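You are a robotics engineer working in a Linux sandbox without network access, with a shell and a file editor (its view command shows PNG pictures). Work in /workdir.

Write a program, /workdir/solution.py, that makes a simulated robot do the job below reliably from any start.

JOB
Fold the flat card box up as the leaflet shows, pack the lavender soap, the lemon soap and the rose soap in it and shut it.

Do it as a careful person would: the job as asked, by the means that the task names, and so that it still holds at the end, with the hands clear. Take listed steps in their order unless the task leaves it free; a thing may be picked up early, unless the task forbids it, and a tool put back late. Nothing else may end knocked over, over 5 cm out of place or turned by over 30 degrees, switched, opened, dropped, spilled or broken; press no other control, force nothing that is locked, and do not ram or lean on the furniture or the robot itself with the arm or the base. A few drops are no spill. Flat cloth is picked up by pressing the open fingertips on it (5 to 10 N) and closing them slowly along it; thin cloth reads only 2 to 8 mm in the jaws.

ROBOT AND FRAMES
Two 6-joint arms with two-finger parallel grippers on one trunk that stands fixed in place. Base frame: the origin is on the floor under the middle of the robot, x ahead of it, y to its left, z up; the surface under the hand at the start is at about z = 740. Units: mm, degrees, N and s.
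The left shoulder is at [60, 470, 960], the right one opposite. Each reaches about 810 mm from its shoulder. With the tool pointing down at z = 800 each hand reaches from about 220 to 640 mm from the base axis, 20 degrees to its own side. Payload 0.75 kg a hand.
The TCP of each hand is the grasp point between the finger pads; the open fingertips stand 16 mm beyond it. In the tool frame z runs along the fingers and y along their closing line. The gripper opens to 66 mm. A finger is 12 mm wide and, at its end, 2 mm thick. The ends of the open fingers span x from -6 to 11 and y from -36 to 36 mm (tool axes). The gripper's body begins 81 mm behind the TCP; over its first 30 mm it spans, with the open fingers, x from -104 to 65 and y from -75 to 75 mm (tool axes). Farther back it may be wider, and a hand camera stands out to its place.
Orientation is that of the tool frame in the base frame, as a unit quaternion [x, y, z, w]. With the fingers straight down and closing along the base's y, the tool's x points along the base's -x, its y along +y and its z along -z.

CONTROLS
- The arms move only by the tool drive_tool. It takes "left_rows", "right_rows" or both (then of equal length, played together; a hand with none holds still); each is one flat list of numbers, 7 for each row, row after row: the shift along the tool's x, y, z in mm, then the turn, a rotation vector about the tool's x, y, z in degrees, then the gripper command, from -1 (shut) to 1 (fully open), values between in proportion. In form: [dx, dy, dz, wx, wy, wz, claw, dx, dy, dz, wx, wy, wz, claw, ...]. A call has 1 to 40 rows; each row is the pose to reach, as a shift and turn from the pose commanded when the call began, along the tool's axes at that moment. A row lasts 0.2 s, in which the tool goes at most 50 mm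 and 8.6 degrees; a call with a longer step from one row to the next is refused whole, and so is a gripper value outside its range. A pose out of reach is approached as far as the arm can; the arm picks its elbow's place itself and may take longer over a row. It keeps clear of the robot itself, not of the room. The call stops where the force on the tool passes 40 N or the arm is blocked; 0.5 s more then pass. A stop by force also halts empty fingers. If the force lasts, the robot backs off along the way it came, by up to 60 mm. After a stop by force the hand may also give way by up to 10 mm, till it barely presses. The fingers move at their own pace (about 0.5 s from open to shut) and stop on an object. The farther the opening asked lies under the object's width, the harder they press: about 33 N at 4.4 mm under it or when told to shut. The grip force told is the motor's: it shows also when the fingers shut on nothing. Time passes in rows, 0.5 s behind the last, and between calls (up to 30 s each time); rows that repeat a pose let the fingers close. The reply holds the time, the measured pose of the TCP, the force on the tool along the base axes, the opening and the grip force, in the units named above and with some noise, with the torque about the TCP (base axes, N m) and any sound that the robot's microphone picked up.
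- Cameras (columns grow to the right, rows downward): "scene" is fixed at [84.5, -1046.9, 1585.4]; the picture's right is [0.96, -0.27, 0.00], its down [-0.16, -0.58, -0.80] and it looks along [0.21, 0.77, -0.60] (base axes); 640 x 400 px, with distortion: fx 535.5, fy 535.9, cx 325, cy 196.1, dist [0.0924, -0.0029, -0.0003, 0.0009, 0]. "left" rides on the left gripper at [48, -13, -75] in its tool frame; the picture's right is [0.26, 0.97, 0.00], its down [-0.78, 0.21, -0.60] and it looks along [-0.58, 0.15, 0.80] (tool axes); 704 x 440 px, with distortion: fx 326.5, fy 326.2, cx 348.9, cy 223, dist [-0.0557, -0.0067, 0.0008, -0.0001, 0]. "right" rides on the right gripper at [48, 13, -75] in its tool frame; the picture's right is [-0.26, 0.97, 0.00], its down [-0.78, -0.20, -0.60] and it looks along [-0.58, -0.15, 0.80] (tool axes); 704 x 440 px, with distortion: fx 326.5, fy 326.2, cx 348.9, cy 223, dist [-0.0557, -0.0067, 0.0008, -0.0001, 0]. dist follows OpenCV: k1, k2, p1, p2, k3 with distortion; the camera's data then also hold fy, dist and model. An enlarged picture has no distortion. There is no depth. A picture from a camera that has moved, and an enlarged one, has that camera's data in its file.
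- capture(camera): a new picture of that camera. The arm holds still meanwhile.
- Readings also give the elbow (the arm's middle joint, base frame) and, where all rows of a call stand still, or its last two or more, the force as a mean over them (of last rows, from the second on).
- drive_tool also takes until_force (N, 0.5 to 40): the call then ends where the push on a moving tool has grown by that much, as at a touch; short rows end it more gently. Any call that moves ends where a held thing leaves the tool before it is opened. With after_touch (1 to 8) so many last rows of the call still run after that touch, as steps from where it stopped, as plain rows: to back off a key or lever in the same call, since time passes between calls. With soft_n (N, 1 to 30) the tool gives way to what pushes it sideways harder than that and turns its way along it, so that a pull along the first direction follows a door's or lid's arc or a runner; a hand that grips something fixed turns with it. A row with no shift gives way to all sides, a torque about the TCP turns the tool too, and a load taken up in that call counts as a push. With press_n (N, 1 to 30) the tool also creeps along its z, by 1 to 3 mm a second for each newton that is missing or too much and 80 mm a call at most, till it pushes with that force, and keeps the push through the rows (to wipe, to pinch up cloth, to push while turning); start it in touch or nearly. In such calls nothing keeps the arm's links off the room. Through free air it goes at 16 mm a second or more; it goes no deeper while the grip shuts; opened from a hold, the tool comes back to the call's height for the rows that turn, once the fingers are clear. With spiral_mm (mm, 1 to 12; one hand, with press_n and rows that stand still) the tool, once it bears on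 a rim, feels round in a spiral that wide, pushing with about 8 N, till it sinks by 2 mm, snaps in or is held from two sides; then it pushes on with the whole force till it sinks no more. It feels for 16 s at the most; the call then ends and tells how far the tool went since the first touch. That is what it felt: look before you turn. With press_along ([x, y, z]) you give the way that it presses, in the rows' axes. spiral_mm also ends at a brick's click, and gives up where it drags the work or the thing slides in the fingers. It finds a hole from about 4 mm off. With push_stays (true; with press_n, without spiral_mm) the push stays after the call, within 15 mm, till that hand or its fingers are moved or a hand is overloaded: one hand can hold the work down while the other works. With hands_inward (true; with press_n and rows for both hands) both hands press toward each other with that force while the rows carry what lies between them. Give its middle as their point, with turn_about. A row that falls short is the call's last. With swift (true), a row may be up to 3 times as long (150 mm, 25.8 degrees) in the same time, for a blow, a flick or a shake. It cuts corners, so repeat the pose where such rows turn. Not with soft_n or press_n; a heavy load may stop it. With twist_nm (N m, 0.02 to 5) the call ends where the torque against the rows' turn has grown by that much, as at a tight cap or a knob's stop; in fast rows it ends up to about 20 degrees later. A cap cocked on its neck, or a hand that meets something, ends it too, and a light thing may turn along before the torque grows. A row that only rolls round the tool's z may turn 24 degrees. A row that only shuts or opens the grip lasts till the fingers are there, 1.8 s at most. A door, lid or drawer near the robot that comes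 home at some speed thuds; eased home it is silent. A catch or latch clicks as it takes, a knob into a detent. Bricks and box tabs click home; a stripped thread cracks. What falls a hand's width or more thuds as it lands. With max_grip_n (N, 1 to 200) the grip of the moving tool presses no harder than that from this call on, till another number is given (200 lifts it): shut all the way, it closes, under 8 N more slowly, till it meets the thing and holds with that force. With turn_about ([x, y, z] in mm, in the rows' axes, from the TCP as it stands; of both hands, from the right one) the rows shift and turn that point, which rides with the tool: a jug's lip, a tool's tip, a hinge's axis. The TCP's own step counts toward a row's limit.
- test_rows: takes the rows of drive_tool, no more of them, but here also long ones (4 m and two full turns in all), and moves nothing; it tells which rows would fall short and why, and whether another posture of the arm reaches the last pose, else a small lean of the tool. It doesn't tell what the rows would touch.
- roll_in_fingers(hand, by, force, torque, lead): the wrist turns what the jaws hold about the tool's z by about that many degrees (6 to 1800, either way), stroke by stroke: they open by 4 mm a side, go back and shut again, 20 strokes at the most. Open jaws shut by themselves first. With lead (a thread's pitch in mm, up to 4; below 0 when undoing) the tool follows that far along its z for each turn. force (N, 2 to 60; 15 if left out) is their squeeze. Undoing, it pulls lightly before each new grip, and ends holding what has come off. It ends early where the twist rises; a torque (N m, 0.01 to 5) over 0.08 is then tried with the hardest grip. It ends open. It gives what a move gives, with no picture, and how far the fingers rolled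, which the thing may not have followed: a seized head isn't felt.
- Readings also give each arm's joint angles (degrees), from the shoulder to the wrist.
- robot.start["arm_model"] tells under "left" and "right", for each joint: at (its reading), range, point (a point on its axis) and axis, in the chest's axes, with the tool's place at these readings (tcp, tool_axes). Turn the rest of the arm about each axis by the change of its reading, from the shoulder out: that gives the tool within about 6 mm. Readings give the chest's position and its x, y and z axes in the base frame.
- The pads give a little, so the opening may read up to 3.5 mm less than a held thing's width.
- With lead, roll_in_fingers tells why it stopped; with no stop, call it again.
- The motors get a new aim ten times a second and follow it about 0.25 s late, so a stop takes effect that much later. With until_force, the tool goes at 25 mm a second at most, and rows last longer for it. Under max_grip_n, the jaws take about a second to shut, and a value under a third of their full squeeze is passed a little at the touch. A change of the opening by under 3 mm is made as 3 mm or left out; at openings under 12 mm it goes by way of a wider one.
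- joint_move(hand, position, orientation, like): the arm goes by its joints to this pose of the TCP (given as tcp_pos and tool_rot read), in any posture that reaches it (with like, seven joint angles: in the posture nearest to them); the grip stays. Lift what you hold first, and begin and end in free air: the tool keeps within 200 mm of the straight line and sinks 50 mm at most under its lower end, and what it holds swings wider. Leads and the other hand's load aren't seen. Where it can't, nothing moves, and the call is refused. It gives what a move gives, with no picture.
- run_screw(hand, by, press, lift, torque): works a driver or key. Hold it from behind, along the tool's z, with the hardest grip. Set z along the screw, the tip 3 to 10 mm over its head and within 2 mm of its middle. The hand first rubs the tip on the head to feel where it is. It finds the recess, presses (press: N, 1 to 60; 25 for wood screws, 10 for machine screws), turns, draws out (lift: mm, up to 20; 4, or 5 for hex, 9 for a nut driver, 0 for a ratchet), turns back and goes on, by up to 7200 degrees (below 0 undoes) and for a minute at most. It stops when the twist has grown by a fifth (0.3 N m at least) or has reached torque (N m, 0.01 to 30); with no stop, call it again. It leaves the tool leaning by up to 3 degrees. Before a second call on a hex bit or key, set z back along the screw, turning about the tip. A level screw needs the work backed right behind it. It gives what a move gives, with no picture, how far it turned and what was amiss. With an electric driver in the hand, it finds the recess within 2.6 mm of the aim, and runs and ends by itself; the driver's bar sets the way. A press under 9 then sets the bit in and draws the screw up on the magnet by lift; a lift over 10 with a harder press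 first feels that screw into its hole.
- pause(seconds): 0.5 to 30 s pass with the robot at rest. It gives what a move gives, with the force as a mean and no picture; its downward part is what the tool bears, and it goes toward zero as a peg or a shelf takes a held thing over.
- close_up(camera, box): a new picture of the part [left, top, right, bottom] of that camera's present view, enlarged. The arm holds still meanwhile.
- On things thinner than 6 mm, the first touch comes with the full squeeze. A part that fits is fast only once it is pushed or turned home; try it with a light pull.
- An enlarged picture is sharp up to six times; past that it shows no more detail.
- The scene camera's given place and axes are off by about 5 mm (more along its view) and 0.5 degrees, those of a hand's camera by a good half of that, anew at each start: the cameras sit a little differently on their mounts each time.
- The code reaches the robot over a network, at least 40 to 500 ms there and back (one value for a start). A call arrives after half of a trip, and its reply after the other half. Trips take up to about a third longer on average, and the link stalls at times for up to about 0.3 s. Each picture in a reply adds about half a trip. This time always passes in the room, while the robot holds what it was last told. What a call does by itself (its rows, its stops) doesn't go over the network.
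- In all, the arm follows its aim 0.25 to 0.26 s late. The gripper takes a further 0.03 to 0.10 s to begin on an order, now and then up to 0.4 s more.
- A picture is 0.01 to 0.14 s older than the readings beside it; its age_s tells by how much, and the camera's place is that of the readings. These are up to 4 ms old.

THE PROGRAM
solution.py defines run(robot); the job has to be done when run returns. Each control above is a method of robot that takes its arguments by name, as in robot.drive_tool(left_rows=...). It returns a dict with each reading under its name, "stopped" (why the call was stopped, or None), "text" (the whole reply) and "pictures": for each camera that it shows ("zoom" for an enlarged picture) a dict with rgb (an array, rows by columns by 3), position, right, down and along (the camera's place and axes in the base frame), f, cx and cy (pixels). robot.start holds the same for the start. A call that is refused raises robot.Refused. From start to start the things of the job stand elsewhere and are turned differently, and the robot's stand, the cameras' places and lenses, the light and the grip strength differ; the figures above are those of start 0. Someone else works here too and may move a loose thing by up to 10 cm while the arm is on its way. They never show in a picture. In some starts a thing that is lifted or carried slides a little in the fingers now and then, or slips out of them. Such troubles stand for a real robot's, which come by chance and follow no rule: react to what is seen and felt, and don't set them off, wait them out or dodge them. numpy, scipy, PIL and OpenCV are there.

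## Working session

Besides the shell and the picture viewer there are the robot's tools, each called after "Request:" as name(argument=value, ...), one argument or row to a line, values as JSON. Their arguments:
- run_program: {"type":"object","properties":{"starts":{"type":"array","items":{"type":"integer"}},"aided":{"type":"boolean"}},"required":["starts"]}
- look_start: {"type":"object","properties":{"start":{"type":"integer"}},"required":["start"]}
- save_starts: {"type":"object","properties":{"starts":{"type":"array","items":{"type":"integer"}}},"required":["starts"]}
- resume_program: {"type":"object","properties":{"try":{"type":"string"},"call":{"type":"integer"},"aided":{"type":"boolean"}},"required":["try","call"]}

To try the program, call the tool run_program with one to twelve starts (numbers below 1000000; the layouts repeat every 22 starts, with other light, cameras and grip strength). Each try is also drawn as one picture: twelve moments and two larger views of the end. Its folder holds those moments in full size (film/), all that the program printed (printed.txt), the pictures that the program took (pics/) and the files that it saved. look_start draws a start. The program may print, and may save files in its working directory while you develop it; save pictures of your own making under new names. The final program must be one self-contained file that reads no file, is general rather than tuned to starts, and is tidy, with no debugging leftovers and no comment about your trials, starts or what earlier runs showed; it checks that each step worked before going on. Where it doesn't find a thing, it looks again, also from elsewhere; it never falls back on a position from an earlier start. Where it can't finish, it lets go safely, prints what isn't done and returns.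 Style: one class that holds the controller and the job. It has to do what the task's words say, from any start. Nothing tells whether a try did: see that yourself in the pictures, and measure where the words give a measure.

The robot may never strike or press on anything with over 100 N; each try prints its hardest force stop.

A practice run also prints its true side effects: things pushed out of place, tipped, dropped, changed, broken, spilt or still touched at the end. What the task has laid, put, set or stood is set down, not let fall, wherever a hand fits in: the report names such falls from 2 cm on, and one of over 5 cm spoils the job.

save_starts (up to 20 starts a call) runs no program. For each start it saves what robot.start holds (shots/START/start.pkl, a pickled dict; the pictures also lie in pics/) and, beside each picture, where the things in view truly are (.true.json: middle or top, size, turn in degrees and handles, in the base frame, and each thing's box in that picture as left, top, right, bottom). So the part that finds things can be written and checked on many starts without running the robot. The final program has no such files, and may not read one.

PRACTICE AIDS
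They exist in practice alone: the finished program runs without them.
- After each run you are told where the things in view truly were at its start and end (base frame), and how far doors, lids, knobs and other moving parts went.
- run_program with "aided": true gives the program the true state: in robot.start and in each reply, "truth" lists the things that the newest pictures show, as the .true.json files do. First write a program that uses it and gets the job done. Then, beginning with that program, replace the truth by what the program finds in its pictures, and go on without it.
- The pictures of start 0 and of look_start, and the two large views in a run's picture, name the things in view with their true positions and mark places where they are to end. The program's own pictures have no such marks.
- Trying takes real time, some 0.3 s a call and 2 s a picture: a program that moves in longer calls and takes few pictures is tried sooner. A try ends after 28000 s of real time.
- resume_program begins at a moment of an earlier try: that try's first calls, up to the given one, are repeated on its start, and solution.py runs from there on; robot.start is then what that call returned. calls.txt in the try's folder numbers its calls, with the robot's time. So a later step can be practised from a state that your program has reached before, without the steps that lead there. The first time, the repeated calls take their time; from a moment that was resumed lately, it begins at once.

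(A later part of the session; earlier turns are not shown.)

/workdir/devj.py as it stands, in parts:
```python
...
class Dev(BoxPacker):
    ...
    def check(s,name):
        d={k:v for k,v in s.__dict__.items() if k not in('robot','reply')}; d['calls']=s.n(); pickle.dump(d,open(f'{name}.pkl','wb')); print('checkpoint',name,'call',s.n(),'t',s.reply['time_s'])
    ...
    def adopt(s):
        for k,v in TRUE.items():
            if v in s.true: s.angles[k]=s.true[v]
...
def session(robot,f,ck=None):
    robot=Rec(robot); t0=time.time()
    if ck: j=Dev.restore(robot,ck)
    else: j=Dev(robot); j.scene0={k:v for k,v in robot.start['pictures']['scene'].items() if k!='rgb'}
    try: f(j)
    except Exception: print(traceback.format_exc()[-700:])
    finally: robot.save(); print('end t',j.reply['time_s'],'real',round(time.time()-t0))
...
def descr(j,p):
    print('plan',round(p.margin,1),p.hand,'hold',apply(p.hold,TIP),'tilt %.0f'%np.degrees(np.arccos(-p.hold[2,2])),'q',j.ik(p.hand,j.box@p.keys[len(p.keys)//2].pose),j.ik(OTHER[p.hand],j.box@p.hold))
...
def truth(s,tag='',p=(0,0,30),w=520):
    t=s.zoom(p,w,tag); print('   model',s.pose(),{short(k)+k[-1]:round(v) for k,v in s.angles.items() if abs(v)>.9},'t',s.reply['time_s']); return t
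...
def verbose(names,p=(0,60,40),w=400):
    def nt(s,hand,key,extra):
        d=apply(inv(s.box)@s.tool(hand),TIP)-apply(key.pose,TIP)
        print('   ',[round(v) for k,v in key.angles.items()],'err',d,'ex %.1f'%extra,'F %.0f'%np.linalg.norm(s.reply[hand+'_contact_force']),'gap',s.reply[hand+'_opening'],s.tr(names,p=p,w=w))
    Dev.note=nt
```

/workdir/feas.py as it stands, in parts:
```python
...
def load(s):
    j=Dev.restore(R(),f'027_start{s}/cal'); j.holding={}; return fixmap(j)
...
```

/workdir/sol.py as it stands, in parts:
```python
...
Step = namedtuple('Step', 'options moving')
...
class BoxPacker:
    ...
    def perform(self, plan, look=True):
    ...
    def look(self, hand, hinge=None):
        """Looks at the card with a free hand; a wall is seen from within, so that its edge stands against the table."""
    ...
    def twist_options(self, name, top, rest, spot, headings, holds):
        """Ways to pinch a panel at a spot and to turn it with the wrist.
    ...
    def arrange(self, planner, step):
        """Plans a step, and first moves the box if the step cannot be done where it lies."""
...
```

```bash
cd /workdir && cat devj.py feas.py dry.py r.sh build.sh ed.py solution.py; nproc; free -g
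```

```text
from sol import *
import sol, pickle, time, traceback
from dev import Rec
np.set_printoptions(precision=1,suppress=True,linewidth=200)
def short(k): return ''.join(w[0] for w in k.split())
TRUE={'side+':'left side','side-':'right side','front ear+':'left front ear','front ear-':'right front ear','back ear+':'left back ear','back ear-':'right back ear','front wall':'front wall','wall top':'wall top','inner wall':'inner wall','back wall':'back wall','lid':'lid','wing+':'left lid wing','wing-':'right lid wing','flap':'lid flap'}
class Dev(BoxPacker):
    calls=0
    def n(s): return s.calls+len(s.robot.log)-1
    def check(s,name):
        d={k:v for k,v in s.__dict__.items() if k not in('robot','reply')}; d['calls']=s.n(); pickle.dump(d,open(f'{name}.pkl','wb')); print('checkpoint',name,'call',s.n(),'t',s.reply['time_s'])
    @classmethod
    def restore(c,robot,f):
        s=c.__new__(c); s.__dict__.update(pickle.load(open('/workdir/runs/'+f+'.pkl','rb'))); s.robot=robot; s.reply=robot.start; [s.__dict__.setdefault(k,{}) for k in('soaps','packed')]; s.__dict__.setdefault('pinching',dict.fromkeys(HANDS,False)); s.scene0=s.__dict__.get('scene0'); return s
    def show(s,r,tag=''):
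        t={x['name'].replace('flat card box','').strip():x for x in r.get('truth',[])}; b=t.get('',{})
        s.true={k:v['now'] for k,v in t.items() if 'now' in v}
        if t: print('  truth',tag,b.get('centre'),b.get('yaw'),b.get('tilt'),{short(k):round(v) for k,v in s.true.items() if abs(v)>.9})
        return t
    def zoom(s,p=(0,0,30),w=450,tag=''):
        cam=s.scene0; C=s.camera_pose(cam); P=apply(s.box,p); u=s.project(s.lens(cam),C,P); r=w/2/apply(inv(C),P)[2]*cam['f']; u=np.clip(u,[r,r*.62],[640-r,400-r*.62])
        return s.show(s.robot.close_up(camera='scene',box=[int(u[0]-r),int(u[1]-r*.62),int(u[0]+r),int(u[1]+r*.62)]),tag)
    def adopt(s):
        for k,v in TRUE.items():
            if v in s.true: s.angles[k]=s.true[v]
    def pose(s): return np.r_[s.box[:3,3],heading(s.box[:3,0])]
    def tip(s,h,tip=TIP): return apply(inv(s.box)@s.tool(h),tip)
    def read(s,r):
        BoxPacker.read(s,r)
        odd=[k for k in r if not k.startswith(('left_','right_','chest','time','text','pictures','stopped','truth','arm_model')) and 'allow a turn' not in k and 'stops so far' not in k]
        if r['stopped'] or odd: print('  !',r['time_s'],r['stopped'],{k:r[k] for k in odd})
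    def savemap(s):
        im=np.zeros(MAP.shape[:2]+(3,),np.uint8); im[s.room>0]=(90,160,90); im[s.tall<0]=255; im[s.footprint(s.box)]=(130,180,220); cv2.imwrite('map.png',cv2.resize(im[::-1,::-1],None,fx=2,fy=2,interpolation=0))
def session(robot,f,ck=None):
    robot=Rec(robot); t0=time.time()
    if ck: j=Dev.restore(robot,ck)
    else: j=Dev(robot); j.scene0={k:v for k,v in robot.start['pictures']['scene'].items() if k!='rgb'}
    try: f(j)
    except Exception: print(traceback.format_exc()[-700:])
    finally: robot.save(); print('end t',j.reply['time_s'],'real',round(time.time()-t0))
def note(s,hand,key,extra):
    d=apply(inv(s.box)@s.tool(hand),TIP)-apply(key.pose,TIP)
    print('   ',{k[:7]:round(v) for k,v in key.angles.items()},'err',d,'extra %.1f'%extra,'F',np.array(s.reply[hand+'_contact_force'])@s.box[:3,:3],'hold',apply(inv(s.box)@s.tool(OTHER[hand]),TIP))
    if getattr(s,'watch',None) and key.angles and int(list(key.angles.values())[0]) in s.watch[2]: s.zoom(*s.watch[:2])
Dev.note=note
def upright(j,h,x,y):
    p=apply(j.box,[x,y,CARD]); return inv(j.box)@tip_at(p,pointing(heading(p-SHOULDER[h]),0,0))
def descr(j,p):
    print('plan',round(p.margin,1),p.hand,'hold',apply(p.hold,TIP),'tilt %.0f'%np.degrees(np.arccos(-p.hold[2,2])),'q',j.ik(p.hand,j.box@p.keys[len(p.keys)//2].pose),j.ik(OTHER[p.hand],j.box@p.hold))
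def why(j,box,keys,moving):
    poses,gaps,forces=(np.array(c) for c in list(zip(*keys))[:3]); still={n:f for n,f in j.panel_frames(box).items() if n not in moving}
    for h in HANDS:
        q=j.ik(h,box@poses); c=q+j.yielding(h,q,forces@box[:3,:3].T); I=lambda a:np.nan_to_num(a,nan=-99).round().astype(int)
        print(h,'ease',I(j.ease(q)),'\n  robot',I(np.minimum(j.off_robot(h,q),j.off_robot(h,c))),'\n  env',I(j.clearance(h,q,gaps,None,6)),'\n  panels',I(j.clearance(h,q,gaps,still,6)),q[4])
def near_zoom(s,hand,P,w=90):
    lens,size=s.optics[hand]; u=s.project(lens,s.tool(hand)@s.mount[hand],P); u=np.clip(u,[w,w*.62],[size[0]-w,size[1]-w*.62])
    return s.show(s.robot.close_up(camera=hand,box=[int(u[0]-w),int(u[1]-w*.62),int(u[0]+w),int(u[1]+w*.62)]))
Dev.near_zoom=near_zoom
def ang(s,name):
    r=s.robot.close_up(camera='scene',box=s.zbox(apply(s.panel_frames()[name],[20,0,0]),260))
    t={x['name'].replace('flat card box','').strip():x for x in r.get('truth',[])}; return t.get(TRUE[name],{}).get('now'),t.get('',{}).get('tilt')
def zbox(s,P,w):
    cam=s.scene0; C=s.camera_pose(cam); u=s.project(s.lens(cam),C,P); r=w/2/apply(inv(C),P)[2]*cam['f']; u=np.clip(u,[r,r*.62],[640-r,400-r*.62]); return [int(u[0]-r),int(u[1]-r*.62),int(u[0]+r),int(u[1]+r*.62)]
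Dev.ang=ang; Dev.zbox=zbox
def truth(s,tag='',p=(0,0,30),w=520):
    t=s.zoom(p,w,tag); print('   model',s.pose(),{short(k)+k[-1]:round(v) for k,v in s.angles.items() if abs(v)>.9},'t',s.reply['time_s']); return t
Dev.truth=truth

def brief(s,hand,key,extra):
    if key.track is None: return
    d=apply(inv(s.box)@s.tool(hand),TIP)-apply(key.pose,TIP)
    print(' %d:%.0f/%.0f/%.0f'%(list(key.angles.values())[-1],-d@key.track,extra,np.linalg.norm(s.reply[hand+'_contact_force'])),end='')
Dev.brief=brief; Dev.full=note; Dev.note=brief
_carry,_slide=Dev.carry,Dev.slide
def carry(s,h,g,goal): print('carry',h,goal[:2,3],heading(goal[:3,0])); _carry(s,h,g,goal)
def slide(s,h,g,goal): print('slide',h,goal[:2,3]); _slide(s,h,g,goal); print(' slid to',s.pose())
Dev.carry,Dev.slide=carry,slide
def quiet_truth(s,p=(0,60,40),w=400):
    import sys
    so=sys.stdout; sys.stdout=open('/dev/null','w'); s.zoom(p,w); sys.stdout=so; return s.true
def tr(s,names,**k):
    t=quiet_truth(s,**k); return [t.get(TRUE[n]) for n in names]
Dev.tr=tr
def verbose(names,p=(0,60,40),w=400):
    def nt(s,hand,key,extra):
        d=apply(inv(s.box)@s.tool(hand),TIP)-apply(key.pose,TIP)
        print('   ',[round(v) for k,v in key.angles.items()],'err',d,'ex %.1f'%extra,'F %.0f'%np.linalg.norm(s.reply[hand+'_contact_force']),'gap',s.reply[hand+'_opening'],s.tr(names,p=p,w=w))
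    Dev.note=nt
from devj import *
class R: start={}
def fixmap(j):
    hull=np.zeros(j.room.shape,np.uint8); cv2.fillConvexPoly(hull,cv2.convexHull(np.argwhere(j.room>0)[:,::-1].astype(np.int32)),1)
    j.room=distance_map(~((j.room>0)|((hull>0)&(MAP[...,0]<PLATE_FRONT+15)))); j.tall=distance_map((j.tall<0)&(MAP[...,0]-MAP[...,1]>400)); return j
def load(s):
    j=Dev.restore(R(),f'027_start{s}/cal'); j.holding={}; return fixmap(j)
def fmap(j,f,yaws,xs=range(400,299,-15),ys=range(-150,-226,-15)):
    for x in xs:
        row=[]
        for yaw in yaws:
            t=''
            for y in ys:
                box=shift(x,y,j.box[2,3])@rz(yaw)
                if j.card_room(box)<8: t+=' #'; continue
                m=f(box); t+=' .' if m<=0 else '%2d'%min(m,9)
            row.append(t)
        yield f'{x:4d}'+' |'.join(row)
def fam(n): return [n,n.replace('side','front ear'),n.replace('side','back ear')]
FRONT=['front wall','wall top','inner wall']; LID=['back wall','lid','wing+','wing-','flap']; EARS=['front ear+','front ear-','back ear+','back ear-']
def steps(j):
    yield 'side+',j.side_options('side+',140),fam('side+'); j.angles['side+']=90
    yield 'side-',j.side_options('side-',140),fam('side-'); j.angles['side-']=90
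    for n in EARS: yield n,j.twist_options(n,153,90,33,15),[n,"side"+n[-1]]; j.angles[n]=90
    yield 'front',j.chain_options('front wall',100.8,8,34,(-76,-25,0,25,76)),FRONT; j.angles['front wall']=58
    yield 'roll',j.roll_options(),FRONT+EARS[:2]; j.angles.update(dict.fromkeys(FRONT,90))
    yield 'lid',j.chain_options('back wall',270.1,6,42,(-55,0,55)),LID
def work(a):
    s,k,yaws=a; j=load(s)
    for i,(n,o,mv) in enumerate(steps(j)):
        if i==k: t=time.time(); m=j.best_plan(j.box,Step(o,mv)).margin; return f'{s} {n} here {m:.0f} {time.time()-t:.2f}s\n'+'\n'.join(fmap(j,lambda b:j.best_plan(b,Step(o,mv)).margin,yaws))
if __name__=='__main__':
    import multiprocessing as mp,sys
    with mp.Pool() as p:
        for t in p.map(work,[(s,int(k),(-45,-35,-25,-15,-5,5) if s!=4 else (-30,-15,0,15)) for s in map(int,sys.argv[1].split(',')) for k in sys.argv[2].split(',')]): print(t)
"""Runs solution.py against a kinematic stand-in, to catch errors before a real try."""
import sys,runpy,os; sys.path.insert(0,'/workdir')
import devj; from devj import *
class Fake:
    Refused=Exception
    def __init__(s): s.start={'time_s':0}; s.t=0; s.j=None
    def reply(s):
        r={'time_s':round(s.t,1),'stopped':None,'pictures':{}}
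        for h in HANDS:
            q=s.j.aim[h]; M=s.j.fk(h,q); r[h+'_joint angles']=list(np.insert(q,2,0)); r[h+'_tcp_pos']=M[:3,3]; r[h+'_tool_rot']=Rotation.from_matrix(M[:3,:3]).as_quat(); r[h+'_contact_force']=[0,0,0]; r[h+'_opening']=max(s.j.gap[h],2.5); r[h+'_grip_force']=0
        r['text']=''; return r
    def drive_tool(s,**k): s.t+=.6+.2*max(len(k.get(h+'_rows',[])) for h in HANDS)/7; return s.reply()
    def pause(s,seconds): s.t+=seconds; return s.reply()
    def close_up(s,**k): return {}
    def capture(s,**k): return {}
f=Fake(); old=Dev.restore.__func__
def restore(c,robot,ck):
    f.j=old(c,robot,ck); f.j.dry=True; return f.j
Dev.restore=classmethod(restore); Dev.look=lambda s,*a,**k:(None,0); Dev.true=__import__("collections").defaultdict(float); Dev.adopt=lambda s:None; Dev.zoom=lambda *a,**k:{}; Dev.check=lambda s,n:None; Dev.note=lambda *a:None; Dev.near_zoom=lambda *a,**k:None
os.chdir('/tmp'); runpy.run_path('/workdir/solution.py')['run'](f)
#!/bin/bash
# r.sh cols width pattern slice : sheet of the newest run's pictures
d=${D:-$(ls -d /workdir/runs/* | tail -1)}; cd /workdir; python3 -c "
from tools import *
fs=sorted(glob.glob('$d/pics/*${3:-zoom}*.png'))[${4:-:}]
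sheet(fs,'s',${1:-4},${2:-440})"
#!/bin/bash
cd /workdir; cat src/*.py > sol.py; python3 -c "import sol"
def sub(f,*pairs):
    s=open(f).read()
    for a,b in zip(pairs[::2],pairs[1::2]):
        assert s.count(a)==1,(f,a,s.count(a)); s=s.replace(a,b)
    open(f,'w').write(s)
import sys; sys.path.insert(0,'/workdir')
from feas import *
def do(j,o,mv,look=True):
    p=j.arrange(Step(o,mv)); descr(j,p); 
    if DBG: p=p._replace(keys=[k._replace(speed=k.speed and k.speed+i//3*.01) for i,k in enumerate(p.keys)])
    j.perform(p,look=look); print(); return p
DBG=1
def job(j):
    j.angles.update({'back wall':44,'lid':6,'flap':1.5})
    for n,top,rest in (('wing+',140,82),('wing-',150,88)):
        verbose([n,'back wall','lid','flap'],(0,-150,100),600)
        do(j,j.twist_options(n,{n:top},{n:rest},(24,54),(62,72,52),None),[n,'flap','lid'],False); j.angles[n]=rest; j.truth('',(0,-100,100),600); j.adopt()
    j.check('wings')
    n='flap'; verbose([n,'back wall','lid'],(0,-200,100),600)
    do(j,j.twist_options(n,{n:130,'back wall':14,'lid':0},{n:76,'back wall':34,'lid':4},(22,0),(0,20,-20,35,-35),None),LID,False); j.angles.update({n:76,'back wall':34,'lid':4}); j.truth('',(0,-100,100),600); j.adopt()
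    j.check('flap')
def run(robot): session(robot,job,'054_start1/lid')
2
               total        used        free      shared  buff/cache   available
Mem:               3           0           3           0           0           3
Swap:              0           0           0
```

```bash
cd /workdir && ls runs | tail -8 && ls runs/055_start1 runs/055_start1/pics | head -60 && cat runs/055_start1/printed.txt | head -80; ls v; cat dev.py tools.py
```

```text
048_start1
049_start1
050_start1
051_start1
052_start1
053_start1
054_start1
055_start1
runs/055_start1:
calls.txt
film
film.png
flap.pkl
log.pkl
pics
printed.txt
solution.py
wings.pkl

runs/055_start1/pics:
376_zoom.json
376_zoom.png
379_zoom.json
379_zoom.png
381_zoom.json
381_zoom.png
383_zoom.json
383_zoom.png
385_zoom.json
385_zoom.png
389_zoom.json
389_zoom.png
391_zoom.json
391_zoom.png
392_zoom.json
392_zoom.png
396_zoom.json
396_zoom.png
398_zoom.json
398_zoom.png
400_zoom.json
400_zoom.png
402_zoom.json
402_zoom.png
406_zoom.json
406_zoom.png
408_zoom.json
408_zoom.png
409_zoom.json
409_zoom.png
412_zoom.json
412_zoom.png
414_zoom.json
414_zoom.png
416_zoom.json
416_zoom.png
418_zoom.json
418_zoom.png
421_zoom.json
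421_zoom.png
423_zoom.json
423_zoom.png
424_zoom.json
424_zoom.png
plan 3.8 right hold [ 0.  93.2 19.5] tilt 0 q [ 22.2   4.2 115.8  23.3  46.2  93.5] [  53.3   46.2   73.1    0.4   60.3 -135.9]
    [0] err [-1.6  0.1 -1.9] ex 0.0 F 3 gap 0.0 [0.7, None, 5.2, 1.4]
    [53] err [-0.5 -0.9  0.5] ex 0.0 F 10 gap 0.0 [0.7, None, 5.2, 1.4]
    [105] err [ 0.3 -1.   0.8] ex 0.0 F 9 gap 0.0 [0.7, None, 5.2, 1.4]
    [140] err [-1.3 -0.3  1.5] ex 0.0 F 9 gap 0.0 [0.7, None, 5.2, 1.4]
    [82] err [-0.8 -0.4 -0.4] ex 0.0 F 8 gap 0.0 [0.7, None, 5.2, 1.4]
    [82] err [-0.8 -0.2  0.9] ex 0.0 F 6 gap 38.1 [0.7, None, 5.2, 1.3]

  truth  [358.0, -44.0, 741.0] 171.0 0 {'iw': 99, 'fw': 90, 'wt': 82, 'rs': 90, 'ls': 90, 'lf': 1, 'l': 5, 'lbe': 89, 'rbe': 86}
   model [358.3 -40.4 742.5  -9. ] {'s+': 90, 's-': 90, 'fe+': 90, 'fe-': 90, 'be+': 89, 'be-': 86, 'fwl': 90, 'wtp': 82, 'iwl': 99, 'bwl': 44, 'ld': 6, 'w+': 82, 'fp': 2} t 834.7
plan 10.0 right hold [ 0.  93.2 19.5] tilt 0 q [ 41.4  -1.  120.4  14.9  66.4 -28.8] [  53.3   46.2   73.1    0.4   60.3 -135.9]
    [0] err [-1.1  1.7 -1.2] ex 0.0 F 3 gap 0.0 [0.1, None, 5.2, 1.3]
    [56] err [-1.4 -0.6 -1.5] ex 0.0 F 6 gap 0.0 [0.1, None, 5.2, 1.3]
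    [112] err [-0.6 -0.1 -1. ] ex 0.0 F 8 gap 0.0 [0.1, None, 5.2, 1.3]
    [150] err [-0.6 -0.8 -1.5] ex 0.0 F 4 gap 0.0 [0.1, None, 5.1, 1.3]
    [88] err [-0.8 -0.5  1.1] ex 0.0 F 9 gap 0.0 [0.1, None, 5.1, 1.3]
    [88] err [-1.6 -0.9  1.4] ex 0.0 F 5 gap 38.1 [0.1, None, 5.1, 1.3]

  truth  [358.0, -44.0, 741.0] 171.0 0 {'iw': 99, 'fw': 90, 'wt': 82, 'rs': 90, 'ls': 90, 'lf': 1, 'l': 5, 'lbe': 89, 'rbe': 86}
   model [358.3 -40.4 742.5  -9. ] {'s+': 90, 's-': 90, 'fe+': 90, 'fe-': 90, 'be+': 89, 'be-': 86, 'fwl': 90, 'wtp': 82, 'iwl': 99, 'bwl': 44, 'ld': 5, 'w-': 88, 'fp': 1} t 875.8
checkpoint wings call 350 t 875.8
plan 10.0 right hold [ 0.  93.2 19.5] tilt 0 q [ 41.9  15.5 115.4 -19.5  74.6  60.3] [  53.3   46.2   73.1    0.4   60.3 -135.9]
    [1, 44, 5] err [-1.3 -1.6 -3.4] ex 0.0 F 3 gap 0.0 [1.3, None, 5.1]
    [50, 33, 3] err [-0.4 -0.1 -0.9] ex 0.0 F 7 gap 0.0 [1.3, None, 5.1]
    [98, 22, 1] err [-0.   0.5  0.3] ex 0.0 F 8 gap 0.0 [1.3, None, 3.8]
    [130, 14, 0] err [1.  2.3 0.5] ex 0.0 F 8 gap 0.0 [1.3, 16.3, 2.6]
    [76, 34, 4] err [-0.6  0.6  1. ] ex 0.0 F 9 gap 0.0 [1.3, None, 2.6]
    [76, 34, 4] err [-0.6  0.7  1.4] ex 0.0 F 5 gap 38.1 [1.3, None, 2.6]

  truth  [358.0, -44.0, 741.0] 171.0 0 {'iw': 99, 'fw': 90, 'wt': 82, 'rs': 90, 'ls': 90, 'lf': 1, 'l': 3, 'lbe': 89, 'rbe': 86}
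   model [358.3 -40.4 742.5  -9. ] {'s+': 90, 's-': 90, 'fe+': 90, 'fe-': 90, 'be+': 89, 'be-': 86, 'fwl': 90, 'wtp': 82, 'iwl': 99, 'bwl': 34, 'ld': 4, 'fp': 76} t 905.6
checkpoint flap call 365 t 905.6
end t 905.6 real 255
leaf.png
map.png
rect.png
s.png
sc0.png
sc1.png
import pickle, numpy as np
class Rec:
    """Logs every call and reply (without pixels)."""
    def __init__(s, robot):
        s.r=robot; s.log=[('start',{},s.strip(robot.start))]; s.start=robot.start; s.Refused=robot.Refused
    def strip(s,r):
        d={k:v for k,v in r.items() if k!='pictures'}
        d['pictures']={c:{k:v for k,v in p.items() if k!='rgb'} for c,p in (r.get('pictures') or {}).items()}
        return d
    def __getattr__(s,n):
        f=getattr(s.r,n)
        def g(**k):
            r=f(**k); s.log.append((n,k,s.strip(r))); return r
        return g
    def save(s): pickle.dump(s.log,open('log.pkl','wb'))
import json,cv2,numpy as np,pickle,glob
def load(f):
    d=json.load(open(f.replace('.png','.json'))); d={k:(np.array(v) if isinstance(v,list) else v) for k,v in d.items()}
    d['rgb']=cv2.imread(f)[:,:,::-1].copy(); return d
def proj(c,P):
    q=(np.asarray(P,float)-c['position'])@np.array([c['right'],c['down'],c['along']]).T
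    x,y=q[...,0]/q[...,2],q[...,1]/q[...,2]
    if 'dist' in c:
        k1,k2,p1,p2,k3=c['dist']; r=x*x+y*y; g=1+k1*r+k2*r*r+k3*r**3
        x,y=x*g+2*p1*x*y+p2*(r+2*x*x), y*g+p1*(r+2*y*y)+2*p2*x*y
    return np.stack([c['f']*x+c['cx'],c.get('fy',c['f'])*y+c['cy']],-1)
def rect(c,x0,x1,y0,y1,s,z=743):
    # picture: x to the right = -y (base), down = -x
    Y,X=np.meshgrid(np.arange(y1,y0,-1/s),np.arange(x1,x0,-1/s))
    uv=proj(c,np.stack([X,Y,X*0+z],-1)).astype(np.float32)
    return cv2.remap(c['rgb'],uv[...,0],uv[...,1],cv2.INTER_CUBIC)
def save(n,im): cv2.imwrite(f'/workdir/v/{n}.png',im[:,:,::-1])
def sheet(fs,name,cols=4,w=480):
    ims=[]
    for f in fs:
        m=cv2.imread(f) if isinstance(f,str) else np.ascontiguousarray(f[:,:,::-1])
        m=cv2.resize(m,(w,w*5//8),interpolation=cv2.INTER_AREA)
        if isinstance(f,str): cv2.putText(m,f.split('/')[-1][:-4],(4,16),0,.5,(0,0,255),2)
        ims.append(m)
    while len(ims)%cols: ims.append(ims[0]*0)
    cv2.imwrite(f'/workdir/v/{name}.png',np.vstack([np.hstack(ims[i:i+cols]) for i in range(0,len(ims),cols)]))
```

View /workdir/start0/pics/000_scene.png

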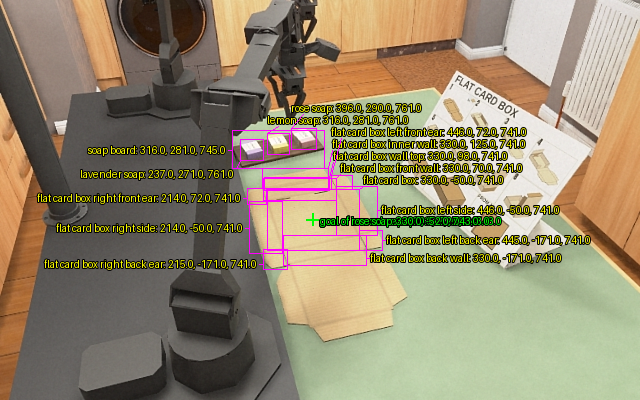

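View /workdir/v/leaf.png

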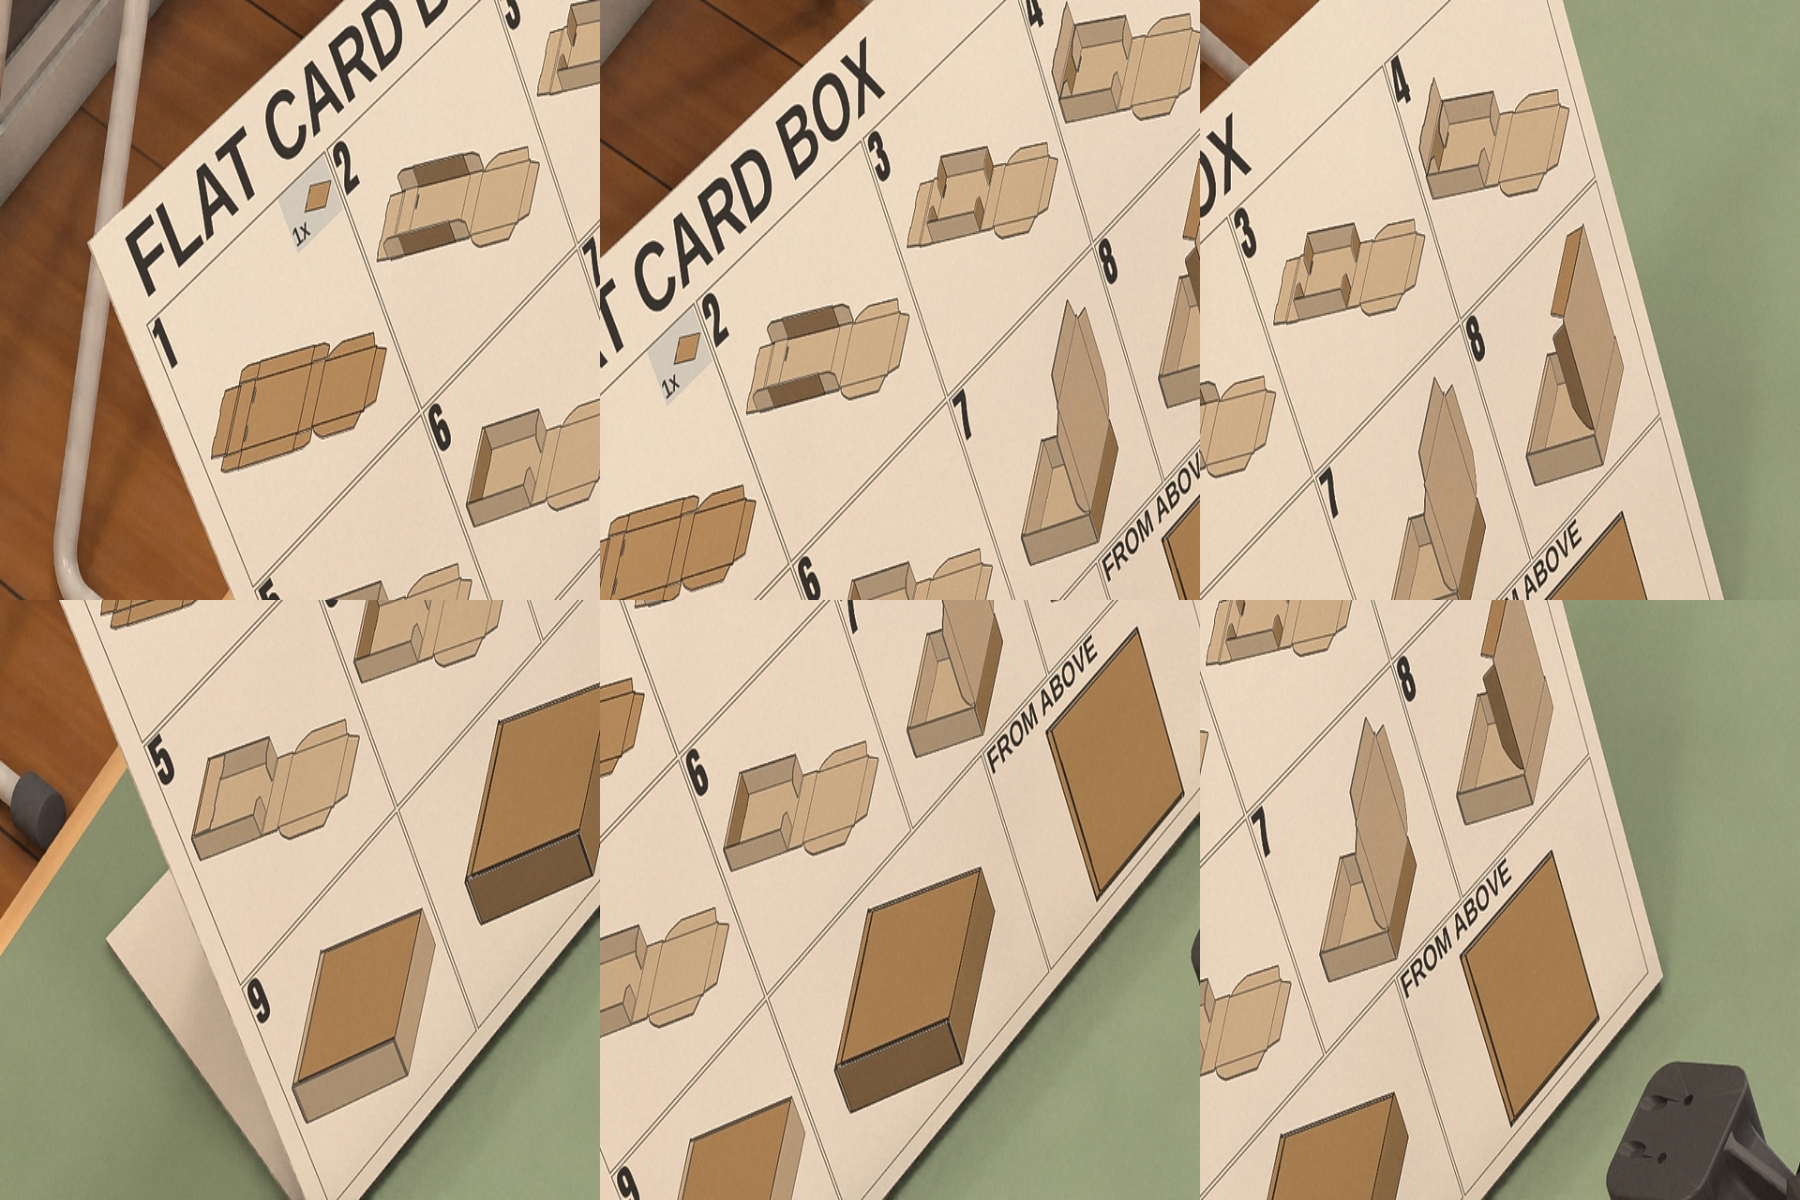

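```bash
cd /workdir && ./r.sh 3 520 zoom ::4 && cat /tmp/f.py; python3 - <<'E'
import json
d=json.load(open('/workdir/shots/1/pics/000_scene.true.json')) if False else None
import glob
print(glob.glob('/workdir/shots/1/*')+glob.glob('/workdir/shots/1/pics/*'))
E
```

```text
import sys; sys.path.insert(0,'/workdir')
from feas import *
import glob,json
base=Dev.restore(R(),'054_start1/lid'); base.angles.update({'back wall':30,'lid':4,'flap':76,'wing+':85,'wing-':85}); base.holding={}
for s in range(22):
    T={}
    for f in glob.glob(f'shots/{s}/pics/*.true.json'):
        t=json.load(open(f)); T.update({x['name']:x for x in (t if isinstance(t,list) else t['things'])})
    kind={330:4,317:4,339:1,268:6}[int(T['flat card box']['centre'][0])]
    j=load(kind); j.angles=dict(base.angles); j.packed={}
    j.box={4:shift(330,-20,742.5),1:shift(358,-40,742.5)@rz(-9),6:shift(330,-130,742.5)@rz(-10)}[kind]
    j.soaps={n:shift(*T[n+' soap']['centre'])@shift(0,0,13.5)@rz(T[n+' soap']['yaw']) for n in HUES}; out=[]
    for n in HUES:
        p=j.soap_plan(j.box,n)
        if p.hand: j.packed[n]=p.hold; out.append('%s m%.0f t%.0f %s'%(p.hand[0],p.margin,np.degrees(np.arccos(-p.keys[0][2,2])),p.hold[:2,3].round().astype(int)))
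        else: out.append('none'); j.packed[n]=SLOTS[len(j.packed)]
        del j.soaps[n]
    print(s,kind,out)
['/workdir/shots/1/start.pkl', '/workdir/shots/1/pics', '/workdir/shots/1/pics/000_scene.png', '/workdir/shots/1/pics/000_left.json', '/workdir/shots/1/pics/000_left.png', '/workdir/shots/1/pics/000_scene.json', '/workdir/shots/1/pics/000_scene.true.json', '/workdir/shots/1/pics/000_right.true.json', '/workdir/shots/1/pics/000_right.png', '/workdir/shots/1/pics/000_left.true.json', '/workdir/shots/1/pics/000_right.json']
```

```bash
cd /workdir && export OMP_NUM_THREADS=1 OPENBLAS_NUM_THREADS=1 && cat > solution.py <<'E'
import sys; sys.path.insert(0,'/workdir')
from feas import *
def do(j,o,mv,look=True):
    p=j.arrange(j.best_plan,Step(o,mv)); descr(j,p); 
    if DBG: p=p._replace(keys=[k._replace(speed=k.speed and k.speed+i//3*.01) for i,k in enumerate(p.keys)])
    j.perform(p,look=look); print(); return p
DBG=1
def job(j):
    j.angles.update({'back wall':44,'lid':5,'flap':1.5})
    print('look',j.look('right','back wall')); j.truth('',(0,-100,100),600)
    for n,top,rest in (('wing+',145,86),('wing-',152,90)):
        verbose([n,'back wall','lid','flap'],(0,-150,100),600)
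        do(j,j.twist_options(n,{n:top},{n:rest},(24,54),(62,72,52),None),[n,'flap','lid'],False); j.angles[n]=rest; j.truth('',(0,-100,100),600); j.adopt()
    j.check('wings')
    print('look',j.look('right','back wall')); j.truth('',(0,-100,100),600)
    n='flap'; verbose([n,'back wall','lid'],(0,-200,100),600); bw=j.angles['back wall']
    do(j,j.twist_options(n,{n:140,'back wall':bw-20,'lid':0},{n:84,'back wall':bw-4,'lid':4},(22,0),(0,20,-20,35,-35),None),LID,False); j.angles.update({n:84,'back wall':bw-4,'lid':4}); j.truth('',(0,-100,100),600); j.adopt()
    print('look',j.look('right','back wall')); j.truth('',(0,-100,100),600)
    j.check('flap')
def run(robot): session(robot,job,'054_start1/lid')
E
./build.sh && python3 dry.py
```

```text
look (None, 0)
   model [358.3 -40.4 742.5  -9. ] {'s+': 90, 's-': 90, 'fe+': 90, 'fe-': 90, 'be+': 89, 'be-': 86, 'fwl': 90, 'wtp': 82, 'iwl': 99, 'bwl': 44, 'ld': 5, 'fp': 2} t 0
plan 6.8 right hold [ 0.  93.2 19.5] tilt 0 q [ 21.7   3.3 118.   25.3  43.8  87.8] [  53.3   46.2   73.1    0.4   60.3 -135.9]
    [0] err [-0. -0.  0.] ex 0.0 F 0 gap 2.5 [0.3, None, 6.0, 1.5]
    [55] err [-0.  0.  0.] ex 0.0 F 0 gap 2.5 [0.3, None, 6.0, 1.5]
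    [109] err [-0.  0.  0.] ex 0.0 F 0 gap 2.5 [0.3, None, 6.0, 1.5]
    [145] err [0. 0. 0.] ex 0.0 F 0 gap 2.5 [0.3, None, 6.0, 1.5]
    [86] err [-0. -0. -0.] ex 0.0 F 0 gap 2.5 [0.3, None, 6.0, 1.5]
    [86] err [ 0. -0.  0.] ex 0.0 F 0 gap 38.0 [0.3, None, 6.0, 1.5]

   model [358.3 -40.4 742.5  -9. ] {'s+': 90, 's-': 90, 'fe+': 90, 'fe-': 90, 'be+': 89, 'be-': 86, 'fwl': 90, 'wtp': 82, 'iwl': 99, 'bwl': 44, 'ld': 5, 'w+': 86, 'fp': 2} t 26.2
plan 10.0 right hold [ 0.  93.2 19.5] tilt 0 q [ 40.6  -0.8 120.5  15.9  66.6 -28.9] [  53.3   46.2   73.1    0.4   60.3 -135.9]
    [0] err [ 0. -0.  0.] ex 0.0 F 0 gap 2.5 [None, None, 6.0, 1.5]
    [57] err [-0. -0. -0.] ex 0.0 F 0 gap 2.5 [None, None, 6.0, 1.5]
    [114] err [0. 0. 0.] ex 0.0 F 0 gap 2.5 [None, None, 6.0, 1.5]
    [152] err [0. 0. 0.] ex 0.0 F 0 gap 2.5 [None, None, 6.0, 1.5]
    [90] err [-0. -0. -0.] ex 0.0 F 0 gap 2.5 [None, None, 6.0, 1.5]
    [90] err [0. 0. 0.] ex 0.0 F 0 gap 38.0 [None, None, 6.0, 1.5]

   model [358.3 -40.4 742.5  -9. ] {'s+': 90, 's-': 90, 'fe+': 90, 'fe-': 90, 'be+': 89, 'be-': 86, 'fwl': 90, 'wtp': 82, 'iwl': 99, 'bwl': 44, 'ld': 5, 'w+': 86, 'w-': 90, 'fp': 2} t 55.0
look (None, 0)
   model [358.3 -40.4 742.5  -9. ] {'s+': 90, 's-': 90, 'fe+': 90, 'fe-': 90, 'be+': 89, 'be-': 86, 'fwl': 90, 'wtp': 82, 'iwl': 99, 'bwl': 44, 'ld': 5, 'w+': 86, 'w-': 90, 'fp': 2} t 55.0
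plan 10.0 right hold [ 0.  93.2 19.5] tilt 0 q [ 47.3  24.2 103.6 -23.4  92.4  64. ] [  53.3   46.2   73.1    0.4   60.3 -135.9]
    [2, 44, 5] err [0. 0. 0.] ex 0.0 F 0 gap 2.5 [1.5, None, 6.0]
    [53, 36, 3] err [-0. -0.  0.] ex 0.0 F 0 gap 2.5 [1.5, None, 6.0]
    [105, 29, 1] err [-0. -0. -0.] ex 0.0 F 0 gap 2.5 [1.5, None, 6.0]
    [140, 24, 0] err [ 0. -0.  0.] ex 0.0 F 0 gap 2.5 [1.5, None, 6.0]
    [84, 40, 4] err [ 0.  0. -0.] ex 0.0 F 0 gap 2.5 [1.5, None, 6.0]
    [84, 40, 4] err [-0. -0. -0.] ex 0.0 F 0 gap 38.0 [1.5, None, 6.0]

   model [358.3 -40.4 742.5  -9. ] {'s+': 90, 's-': 90, 'fe+': 90, 'fe-': 90, 'be+': 89, 'be-': 86, 'fwl': 90, 'wtp': 82, 'iwl': 99, 'bwl': 40, 'ld': 4, 'w+': 86, 'w-': 90, 'fp': 84} t 76.4
look (None, 0)
   model [358.3 -40.4 742.5  -9. ] {'s+': 90, 's-': 90, 'fe+': 90, 'fe-': 90, 'be+': 89, 'be-': 86, 'fwl': 90, 'wtp': 82, 'iwl': 99, 'bwl': 40, 'ld': 4, 'w+': 86, 'w-': 90, 'fp': 84} t 76.4
end t 76.4 real 1
```

Request:
resume_program(
  try="054_start1",
  call=319,
  aided=true,
)

```text
start 1: the program ran to its end; ended at 991 s after 74 calls; force stops 0; side effects: soap box front is still touched; soap box inner is still touched; picture: runs/056_start1/film.png
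truly, at the start (base frame, mm): flat card box middle [339.0, -127.0, 741.0], turned 135.0 degrees; lavender soap middle [496.0, 158.0, 761.0], turned -131.0 degrees; flat card box inside top [338.0, -129.0, 743.0], turned 135.0 degrees; lemon soap middle [553.0, 102.0, 761.0], turned -136.0 degrees; rose soap middle [610.0, 46.0, 761.0], turned -130.0 degrees; flat card box left side middle [421.0, -209.0, 741.0], turned to 0.0 degrees (shut 90.0, open 0.0); flat card box left back ear middle [336.0, -294.0, 741.0], turned to 0.0 degrees (shut 90.0, open 0.0); flat card box left front ear middle [507.0, -123.0, 741.0], turned to -0.0 degrees (shut 90.0, open 0.0); flat card box back wall middle [254.0, -213.0, 741.0], turned to -0.0 degrees (shut 90.0, open 0.0); flat card box right front ear middle [344.0, 41.0, 741.0], turned to -0.0 degrees (shut 90.0, open 0.0); flat card box front wall middle [425.0, -42.0, 741.0], turned to -0.0 degrees (shut 90.0, open 0.0); card box leaflet middle [556.0, -477.0, 873.0], turned -126.0 degrees; flat card box left lid wing middle [245.0, -372.0, 741.0], turned to 0.0 degrees (shut 90.0, open 0.0); flat card box wall top middle [444.0, -23.0, 741.0], turned to -0.0 degrees (shut 90.0, open 0.0); flat card box inner wall middle [463.0, -4.0, 741.0], turned to 0.0 degrees (shut 90.0, open 0.0); flat card box right side middle [257.0, -46.0, 741.0], turned to 0.0 degrees (shut 90.0, open 0.0)
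truly, at the end (base frame, mm): flat card box middle [390.0, -19.0, 741.0], turned 171.0 degrees; lavender soap middle [496.0, 158.0, 761.0], turned -131.0 degrees; flat card box inside top [390.0, -21.0, 743.0], turned 171.0 degrees; lemon soap middle [553.0, 102.0, 761.0], turned -136.0 degrees; rose soap middle [610.0, 47.0, 761.0], turned -130.0 degrees; flat card box inner wall middle [405.0, 70.0, 767.0], turned to 97.4 degrees (shut 90.0, open 0.0); flat card box front wall middle [406.0, 77.0, 766.0], turned to 89.6 degrees (shut 90.0, open 0.0); flat card box wall top middle [406.0, 73.0, 790.0], turned to 83.2 degrees (shut 90.0, open 0.0); flat card box right front ear middle [344.0, 83.0, 765.0], turned to 89.6 degrees (shut 90.0, open 0.0); flat card box right side middle [300.0, -4.0, 766.0], turned to 90.3 degrees (shut 90.0, open 0.0); flat card box left side middle [481.0, -34.0, 766.0], turned to 89.9 degrees (shut 90.0, open 0.0); soap board middle [553.0, 102.0, 745.0], turned -134.0 degrees; flat card box lid flap middle [340.0, -323.0, 843.0], turned to 80.6 degrees (shut 90.0, open 0.0); flat card box right back ear middle [311.0, -102.0, 765.0], turned to 86.0 degrees (shut 90.0, open 0.0); flat card box left back ear middle [439.0, -122.0, 765.0], turned to 88.5 degrees (shut 90.0, open 0.0); flat card box back wall middle [371.0, -137.0, 748.0], turned to 16.5 degrees (shut 90.0, open 0.0)
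truly, parts that move: flat card box left side turns from 90 (shut) to 0 (open) degrees: 0 at the start, 0 to 90 on the way, 89.9 at the end; flat card box left back ear turns from 90 (shut) to 0 (open) degrees: 0 at the start, 0 to 88.8 on the way, 88.5 at the end; flat card box left front ear turns from 90 (shut) to 0 (open) degrees: -0 at the start, -0 to 89.6 on the way, 89.6 at the end; flat card box back wall turns from 90 (shut) to 0 (open) degrees: -0 at the start, -0 to 36 on the way, 16.5 at the end; flat card box right front ear turns from 90 (shut) to 0 (open) degrees: -0 at the start, -0 to 89.7 on the way, 89.6 at the end; flat card box front wall turns from 90 (shut) to 0 (open) degrees: -0 at the start, -0 to 90.1 on the way, 89.6 at the end; flat card box left lid wing turns from 90 (shut) to 0 (open) degrees: 0 at the start, 0 to 142.6 on the way, 83.4 at the end; flat card box wall top turns from 90 (shut) to 0 (open) degrees: -0 at the start, -0 to 83.2 on the way, 83.2 at the end
4.6   3.4] [44.  57.1 51.4  0.3 71.4 10.6]
    [0] err [-2.7  1.2 -1.4] ex 0.0 F 5 gap 1.9 [0.4, None, 5.8, -6.8]
    [57] err [-2.   1.7  2.7] ex 0.0 F 6 gap 1.9 [55.4, None, 5.3, -6.8]
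    [114] err [2.  1.7 2.1] ex 0.0 F 9 gap 1.9 [112.4, None, 7.0, -6.8]
    [152] err [ 3.  -0.6 -2.1] ex 0.0 F 4 gap 1.9 [149.4, None, 6.6, -20.9]
    [90] err [0.9 1.9 0.2] ex 0.0 F 5 gap 1.9 [89.8, None, 9.6, 0.3]
    [90] err [-0.8 -1.5  1.2] ex 0.0 F 5 gap 37.7 [88.1, None, 5.5, 0.3]

  truth  [419.0, -4.0, 741.0] 147.0 0 {'iw': 98, 'fw': 90, 'wt': 83, 'rfe': 90, 'rlw': 88, 'rs': 90, 'ls': 90, 'l': 6, 'lbe': 89}
   model [415.5  -2.2 742.5 -33.3] {'s+': 90, 's-': 90, 'fe+': 90, 'fe-': 90, 'be+': 89, 'be-': 86, 'fwl': 90, 'wtp': 82, 'iwl': 98, 'bwl': 37, 'ld': 6, 'w+': 84, 'w-': 90, 'fp': -7} t 912.0
checkpoint wings call 362 t 912.0
look 215
  truth  [419.0, -4.0, 741.0] 147.0 0 {'iw': 98, 'fw': 90, 'wt': 83, 'rfe': 90, 'rs': 90, 'ls': 90, 'lbe': 89, 'rbe': 86, 'bw': 33}
   model [416.3  -2.1 742.5 -33.1] {'s+': 90, 's-': 90, 'fe+': 90, 'fe-': 90, 'be+': 89, 'be-': 86, 'fwl': 90, 'wtp': 83, 'iwl': 98, 'bwl': 33, 'ld': 6, 'w+': 84, 'w-': 88} t 917.0
carry left [385. -20.] -9.05556404804122
plan 10.0 right hold [ 0.  93.1 19.5] tilt 0 q [ 42.4  24.1 106.2 -20.8  78.8  61.3] [  49.3   46.4   72.6    0.4   60.7 -140.3]
    [0, 33, 6] err [-1.4 -0.6 -3.1] ex 0.0 F 6 gap 1.9 [1.3, None, 5.0]
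    [53, 25, 3] err [-0.4  0.8 -0.3] ex 0.0 F 6 gap 1.9 [51.2, None, 5.3]
    [105, 18, 1] err [-0.1  1.5  0.6] ex 0.0 F 7 gap 1.9 [103.2, None, 5.3]
    [140, 13, 0] err [0.6 1.9 0.8] ex 0.0 F 9 gap 1.9 [137.5, None, 5.2]
    [84, 29, 4] err [-0.8  1.3  1.1] ex 0.0 F 12 gap 1.9 [83.4, None, 5.8]
    [84, 29, 4] err [-1.6  0.7  1. ] ex 0.0 F 5 gap 37.7 [80.6, None, 5.4]

  truth  [390.0, -19.0, 741.0] 171.0 0 {'iw': 97, 'fw': 90, 'wt': 83, 'rfe': 90, 'lf': 81, 'rs': 90, 'ls': 90, 'l': 5, 'rlw': 88, 'llw': 83}
   model [386.5 -18.4 742.5  -9.5] {'s+': 90, 's-': 90, 'fe+': 90, 'fe-': 90, 'be+': 89, 'be-': 86, 'fwl': 90, 'wtp': 83, 'iwl': 98, 'bwl': 29, 'ld': 4, 'w+': 84, 'w-': 88, 'fp': 84} t 981.9
look 265
  truth  [390.0, -19.0, 741.0] 171.0 0 {'iw': 97, 'fw': 90, 'wt': 83, 'rfe': 90, 'rs': 90, 'ls': 90, 'lf': 81, 'rbe': 86, 'lbe': 88, 'bw': 16}
   model [387.4 -15.5 742.5  -9.1] {'s+': 90, 's-': 90, 'fe+': 90, 'fe-': 90, 'be+': 89, 'be-': 86, 'fwl': 90, 'wtp': 83, 'iwl': 97, 'bwl': 16, 'ld': 5, 'w+': 83, 'w-': 88, 'fp': 81} t 988.2
checkpoint flap call 393 t 988.2
end t 988.2 real 504
```

```bash
cd /workdir && head -40 runs/056_start1/printed.txt; ./r.sh 3 600 zoom ::4
```

```text
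look 220
  truth  [358.0, -44.0, 741.0] 170.0 0 {'iw': 99, 'fw': 90, 'wt': 82, 'rfe': 90, 'rs': 90, 'ls': 90, 'lf': 1, 'l': 6, 'lbe': 89}
   model [355.1 -42.2 742.5  -9.4] {'s+': 90, 's-': 90, 'fe+': 90, 'fe-': 90, 'be+': 89, 'be-': 86, 'fwl': 90, 'wtp': 82, 'iwl': 99, 'bwl': 37, 'ld': 5, 'fp': 2} t 803.0
carry left [415.   0.] -33.423493718226794
plan 10.0 right hold [ 0.  93.1 19.5] tilt 0 q [ 39.4  -2.3 127.7  -4.   31.6 -29.4] [44.  57.1 51.4  0.3 71.4 10.6]
    [0] err [-1.4 -1.1 -1.8] ex 0.0 F 4 gap 1.9 [0.2, None, 5.9, 1.4]
    [55] err [-0.5  0.2  1.2] ex 0.0 F 6 gap 1.9 [53.2, None, 4.6, 1.4]
    [109] err [ 0.1 -0.4  1. ] ex 0.0 F 10 gap 1.9 [107.3, None, 4.8, 1.4]
    [145] err [ 0.1 -1.5  0.4] ex 0.0 F 6 gap 1.9 [142.2, None, 4.2, -17.8]
    [86] err [-0.8 -0.7 -1.2] ex 0.0 F 7 gap 1.9 [86.1, None, 6.8, -6.9]
    [86] err [-0.9 -1.8  1.1] ex 0.0 F 6 gap 37.7 [83.5, None, 5.9, -6.9]

  truth  [419.0, -4.0, 741.0] 147.0 0 {'iw': 98, 'fw': 90, 'wt': 82, 'rfe': 90, 'lf': -7, 'llw': 84, 'rs': 90, 'ls': 90, 'l': 6, 'lbe': 89}
   model [415.5  -2.2 742.5 -33.3] {'s+': 90, 's-': 90, 'fe+': 90, 'fe-': 90, 'be+': 89, 'be-': 86, 'fwl': 90, 'wtp': 82, 'iwl': 99, 'bwl': 37, 'ld': 5, 'w+': 86, 'fp': 2} t 876.1
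plan 8.0 right hold [ 0.  93.1 19.5] tilt 0 q [ 55.7  -4.1 130.   20.4  34.6   3.4] [44.  57.1 51.4  0.3 71.4 10.6]
    [0] err [-2.7  1.2 -1.4] ex 0.0 F 5 gap 1.9 [0.4, None, 5.8, -6.8]
    [57] err [-2.   1.7  2.7] ex 0.0 F 6 gap 1.9 [55.4, None, 5.3, -6.8]
    [114] err [2.  1.7 2.1] ex 0.0 F 9 gap 1.9 [112.4, None, 7.0, -6.8]
    [152] err [ 3.  -0.6 -2.1] ex 0.0 F 4 gap 1.9 [149.4, None, 6.6, -20.9]
    [90] err [0.9 1.9 0.2] ex 0.0 F 5 gap 1.9 [89.8, None, 9.6, 0.3]
    [90] err [-0.8 -1.5  1.2] ex 0.0 F 5 gap 37.7 [88.1, None, 5.5, 0.3]

  truth  [419.0, -4.0, 741.0] 147.0 0 {'iw': 98, 'fw': 90, 'wt': 83, 'rfe': 90, 'rlw': 88, 'rs': 90, 'ls': 90, 'l': 6, 'lbe': 89}
   model [415.5  -2.2 742.5 -33.3] {'s+': 90, 's-': 90, 'fe+': 90, 'fe-': 90, 'be+': 89, 'be-': 86, 'fwl': 90, 'wtp': 82, 'iwl': 98, 'bwl': 37, 'ld': 6, 'w+': 84, 'w-': 90, 'fp': -7} t 912.0
checkpoint wings call 362 t 912.0
look 215
  truth  [419.0, -4.0, 741.0] 147.0 0 {'iw': 98, 'fw': 90, 'wt': 83, 'rfe': 90, 'rs': 90, 'ls': 90, 'lbe': 89, 'rbe': 86, 'bw': 33}
   model [416.3  -2.1 742.5 -33.1] {'s+': 90, 's-': 90, 'fe+': 90, 'fe-': 90, 'be+': 89, 'be-': 86, 'fwl': 90, 'wtp': 83, 'iwl': 98, 'bwl': 33, 'ld': 6, 'w+': 84, 'w-': 88} t 917.0
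carry left [385. -20.] -9.05556404804122
plan 10.0 right hold [ 0.  93.1 19.5] tilt 0 q [ 42.4  24.1 106.2 -20.8  78.8  61.3] [  49.3   46.4   72.6    0.4   60.7 -140.3]
    [0, 33, 6] err [-1.4 -0.6 -3.1] ex 0.0 F 6 gap 1.9 [1.3, None, 5.0]
    [53, 25, 3] err [-0.4  0.8 -0.3] ex 0.0 F 6 gap 1.9 [51.2, None, 5.3]
    [105, 18, 1] err [-0.1  1.5  0.6] ex 0.0 F 7 gap 1.9 [103.2, None, 5.3]
    [140, 13, 0] err [0.6 1.9 0.8] ex 0.0 F 9 gap 1.9 [137.5, None, 5.2]
    [84, 29, 4] err [-0.8  1.3  1.1] ex 0.0 F 12 gap 1.9 [83.4, None, 5.8]
    [84, 29, 4] err [-1.6  0.7  1. ] ex 0.0 F 5 gap 37.7 [80.6, None, 5.4]

  truth  [390.0, -19.0, 741.0] 171.0 0 {'iw': 97, 'fw': 90, 'wt': 83, 'rfe': 90, 'lf': 81, 'rs': 90, 'ls': 90, 'l': 5, 'rlw': 88, 'llw': 83}
   model [386.5 -18.4 742.5  -9.5] {'s+': 90, 's-': 90, 'fe+': 90, 'fe-': 90, 'be+': 89, 'be-': 86, 'fwl': 90, 'wtp': 83, 'iwl': 98, 'bwl': 29, 'ld': 4, 'w+': 84, 'w-': 88, 'fp': 84} t 981.9
look 265
```

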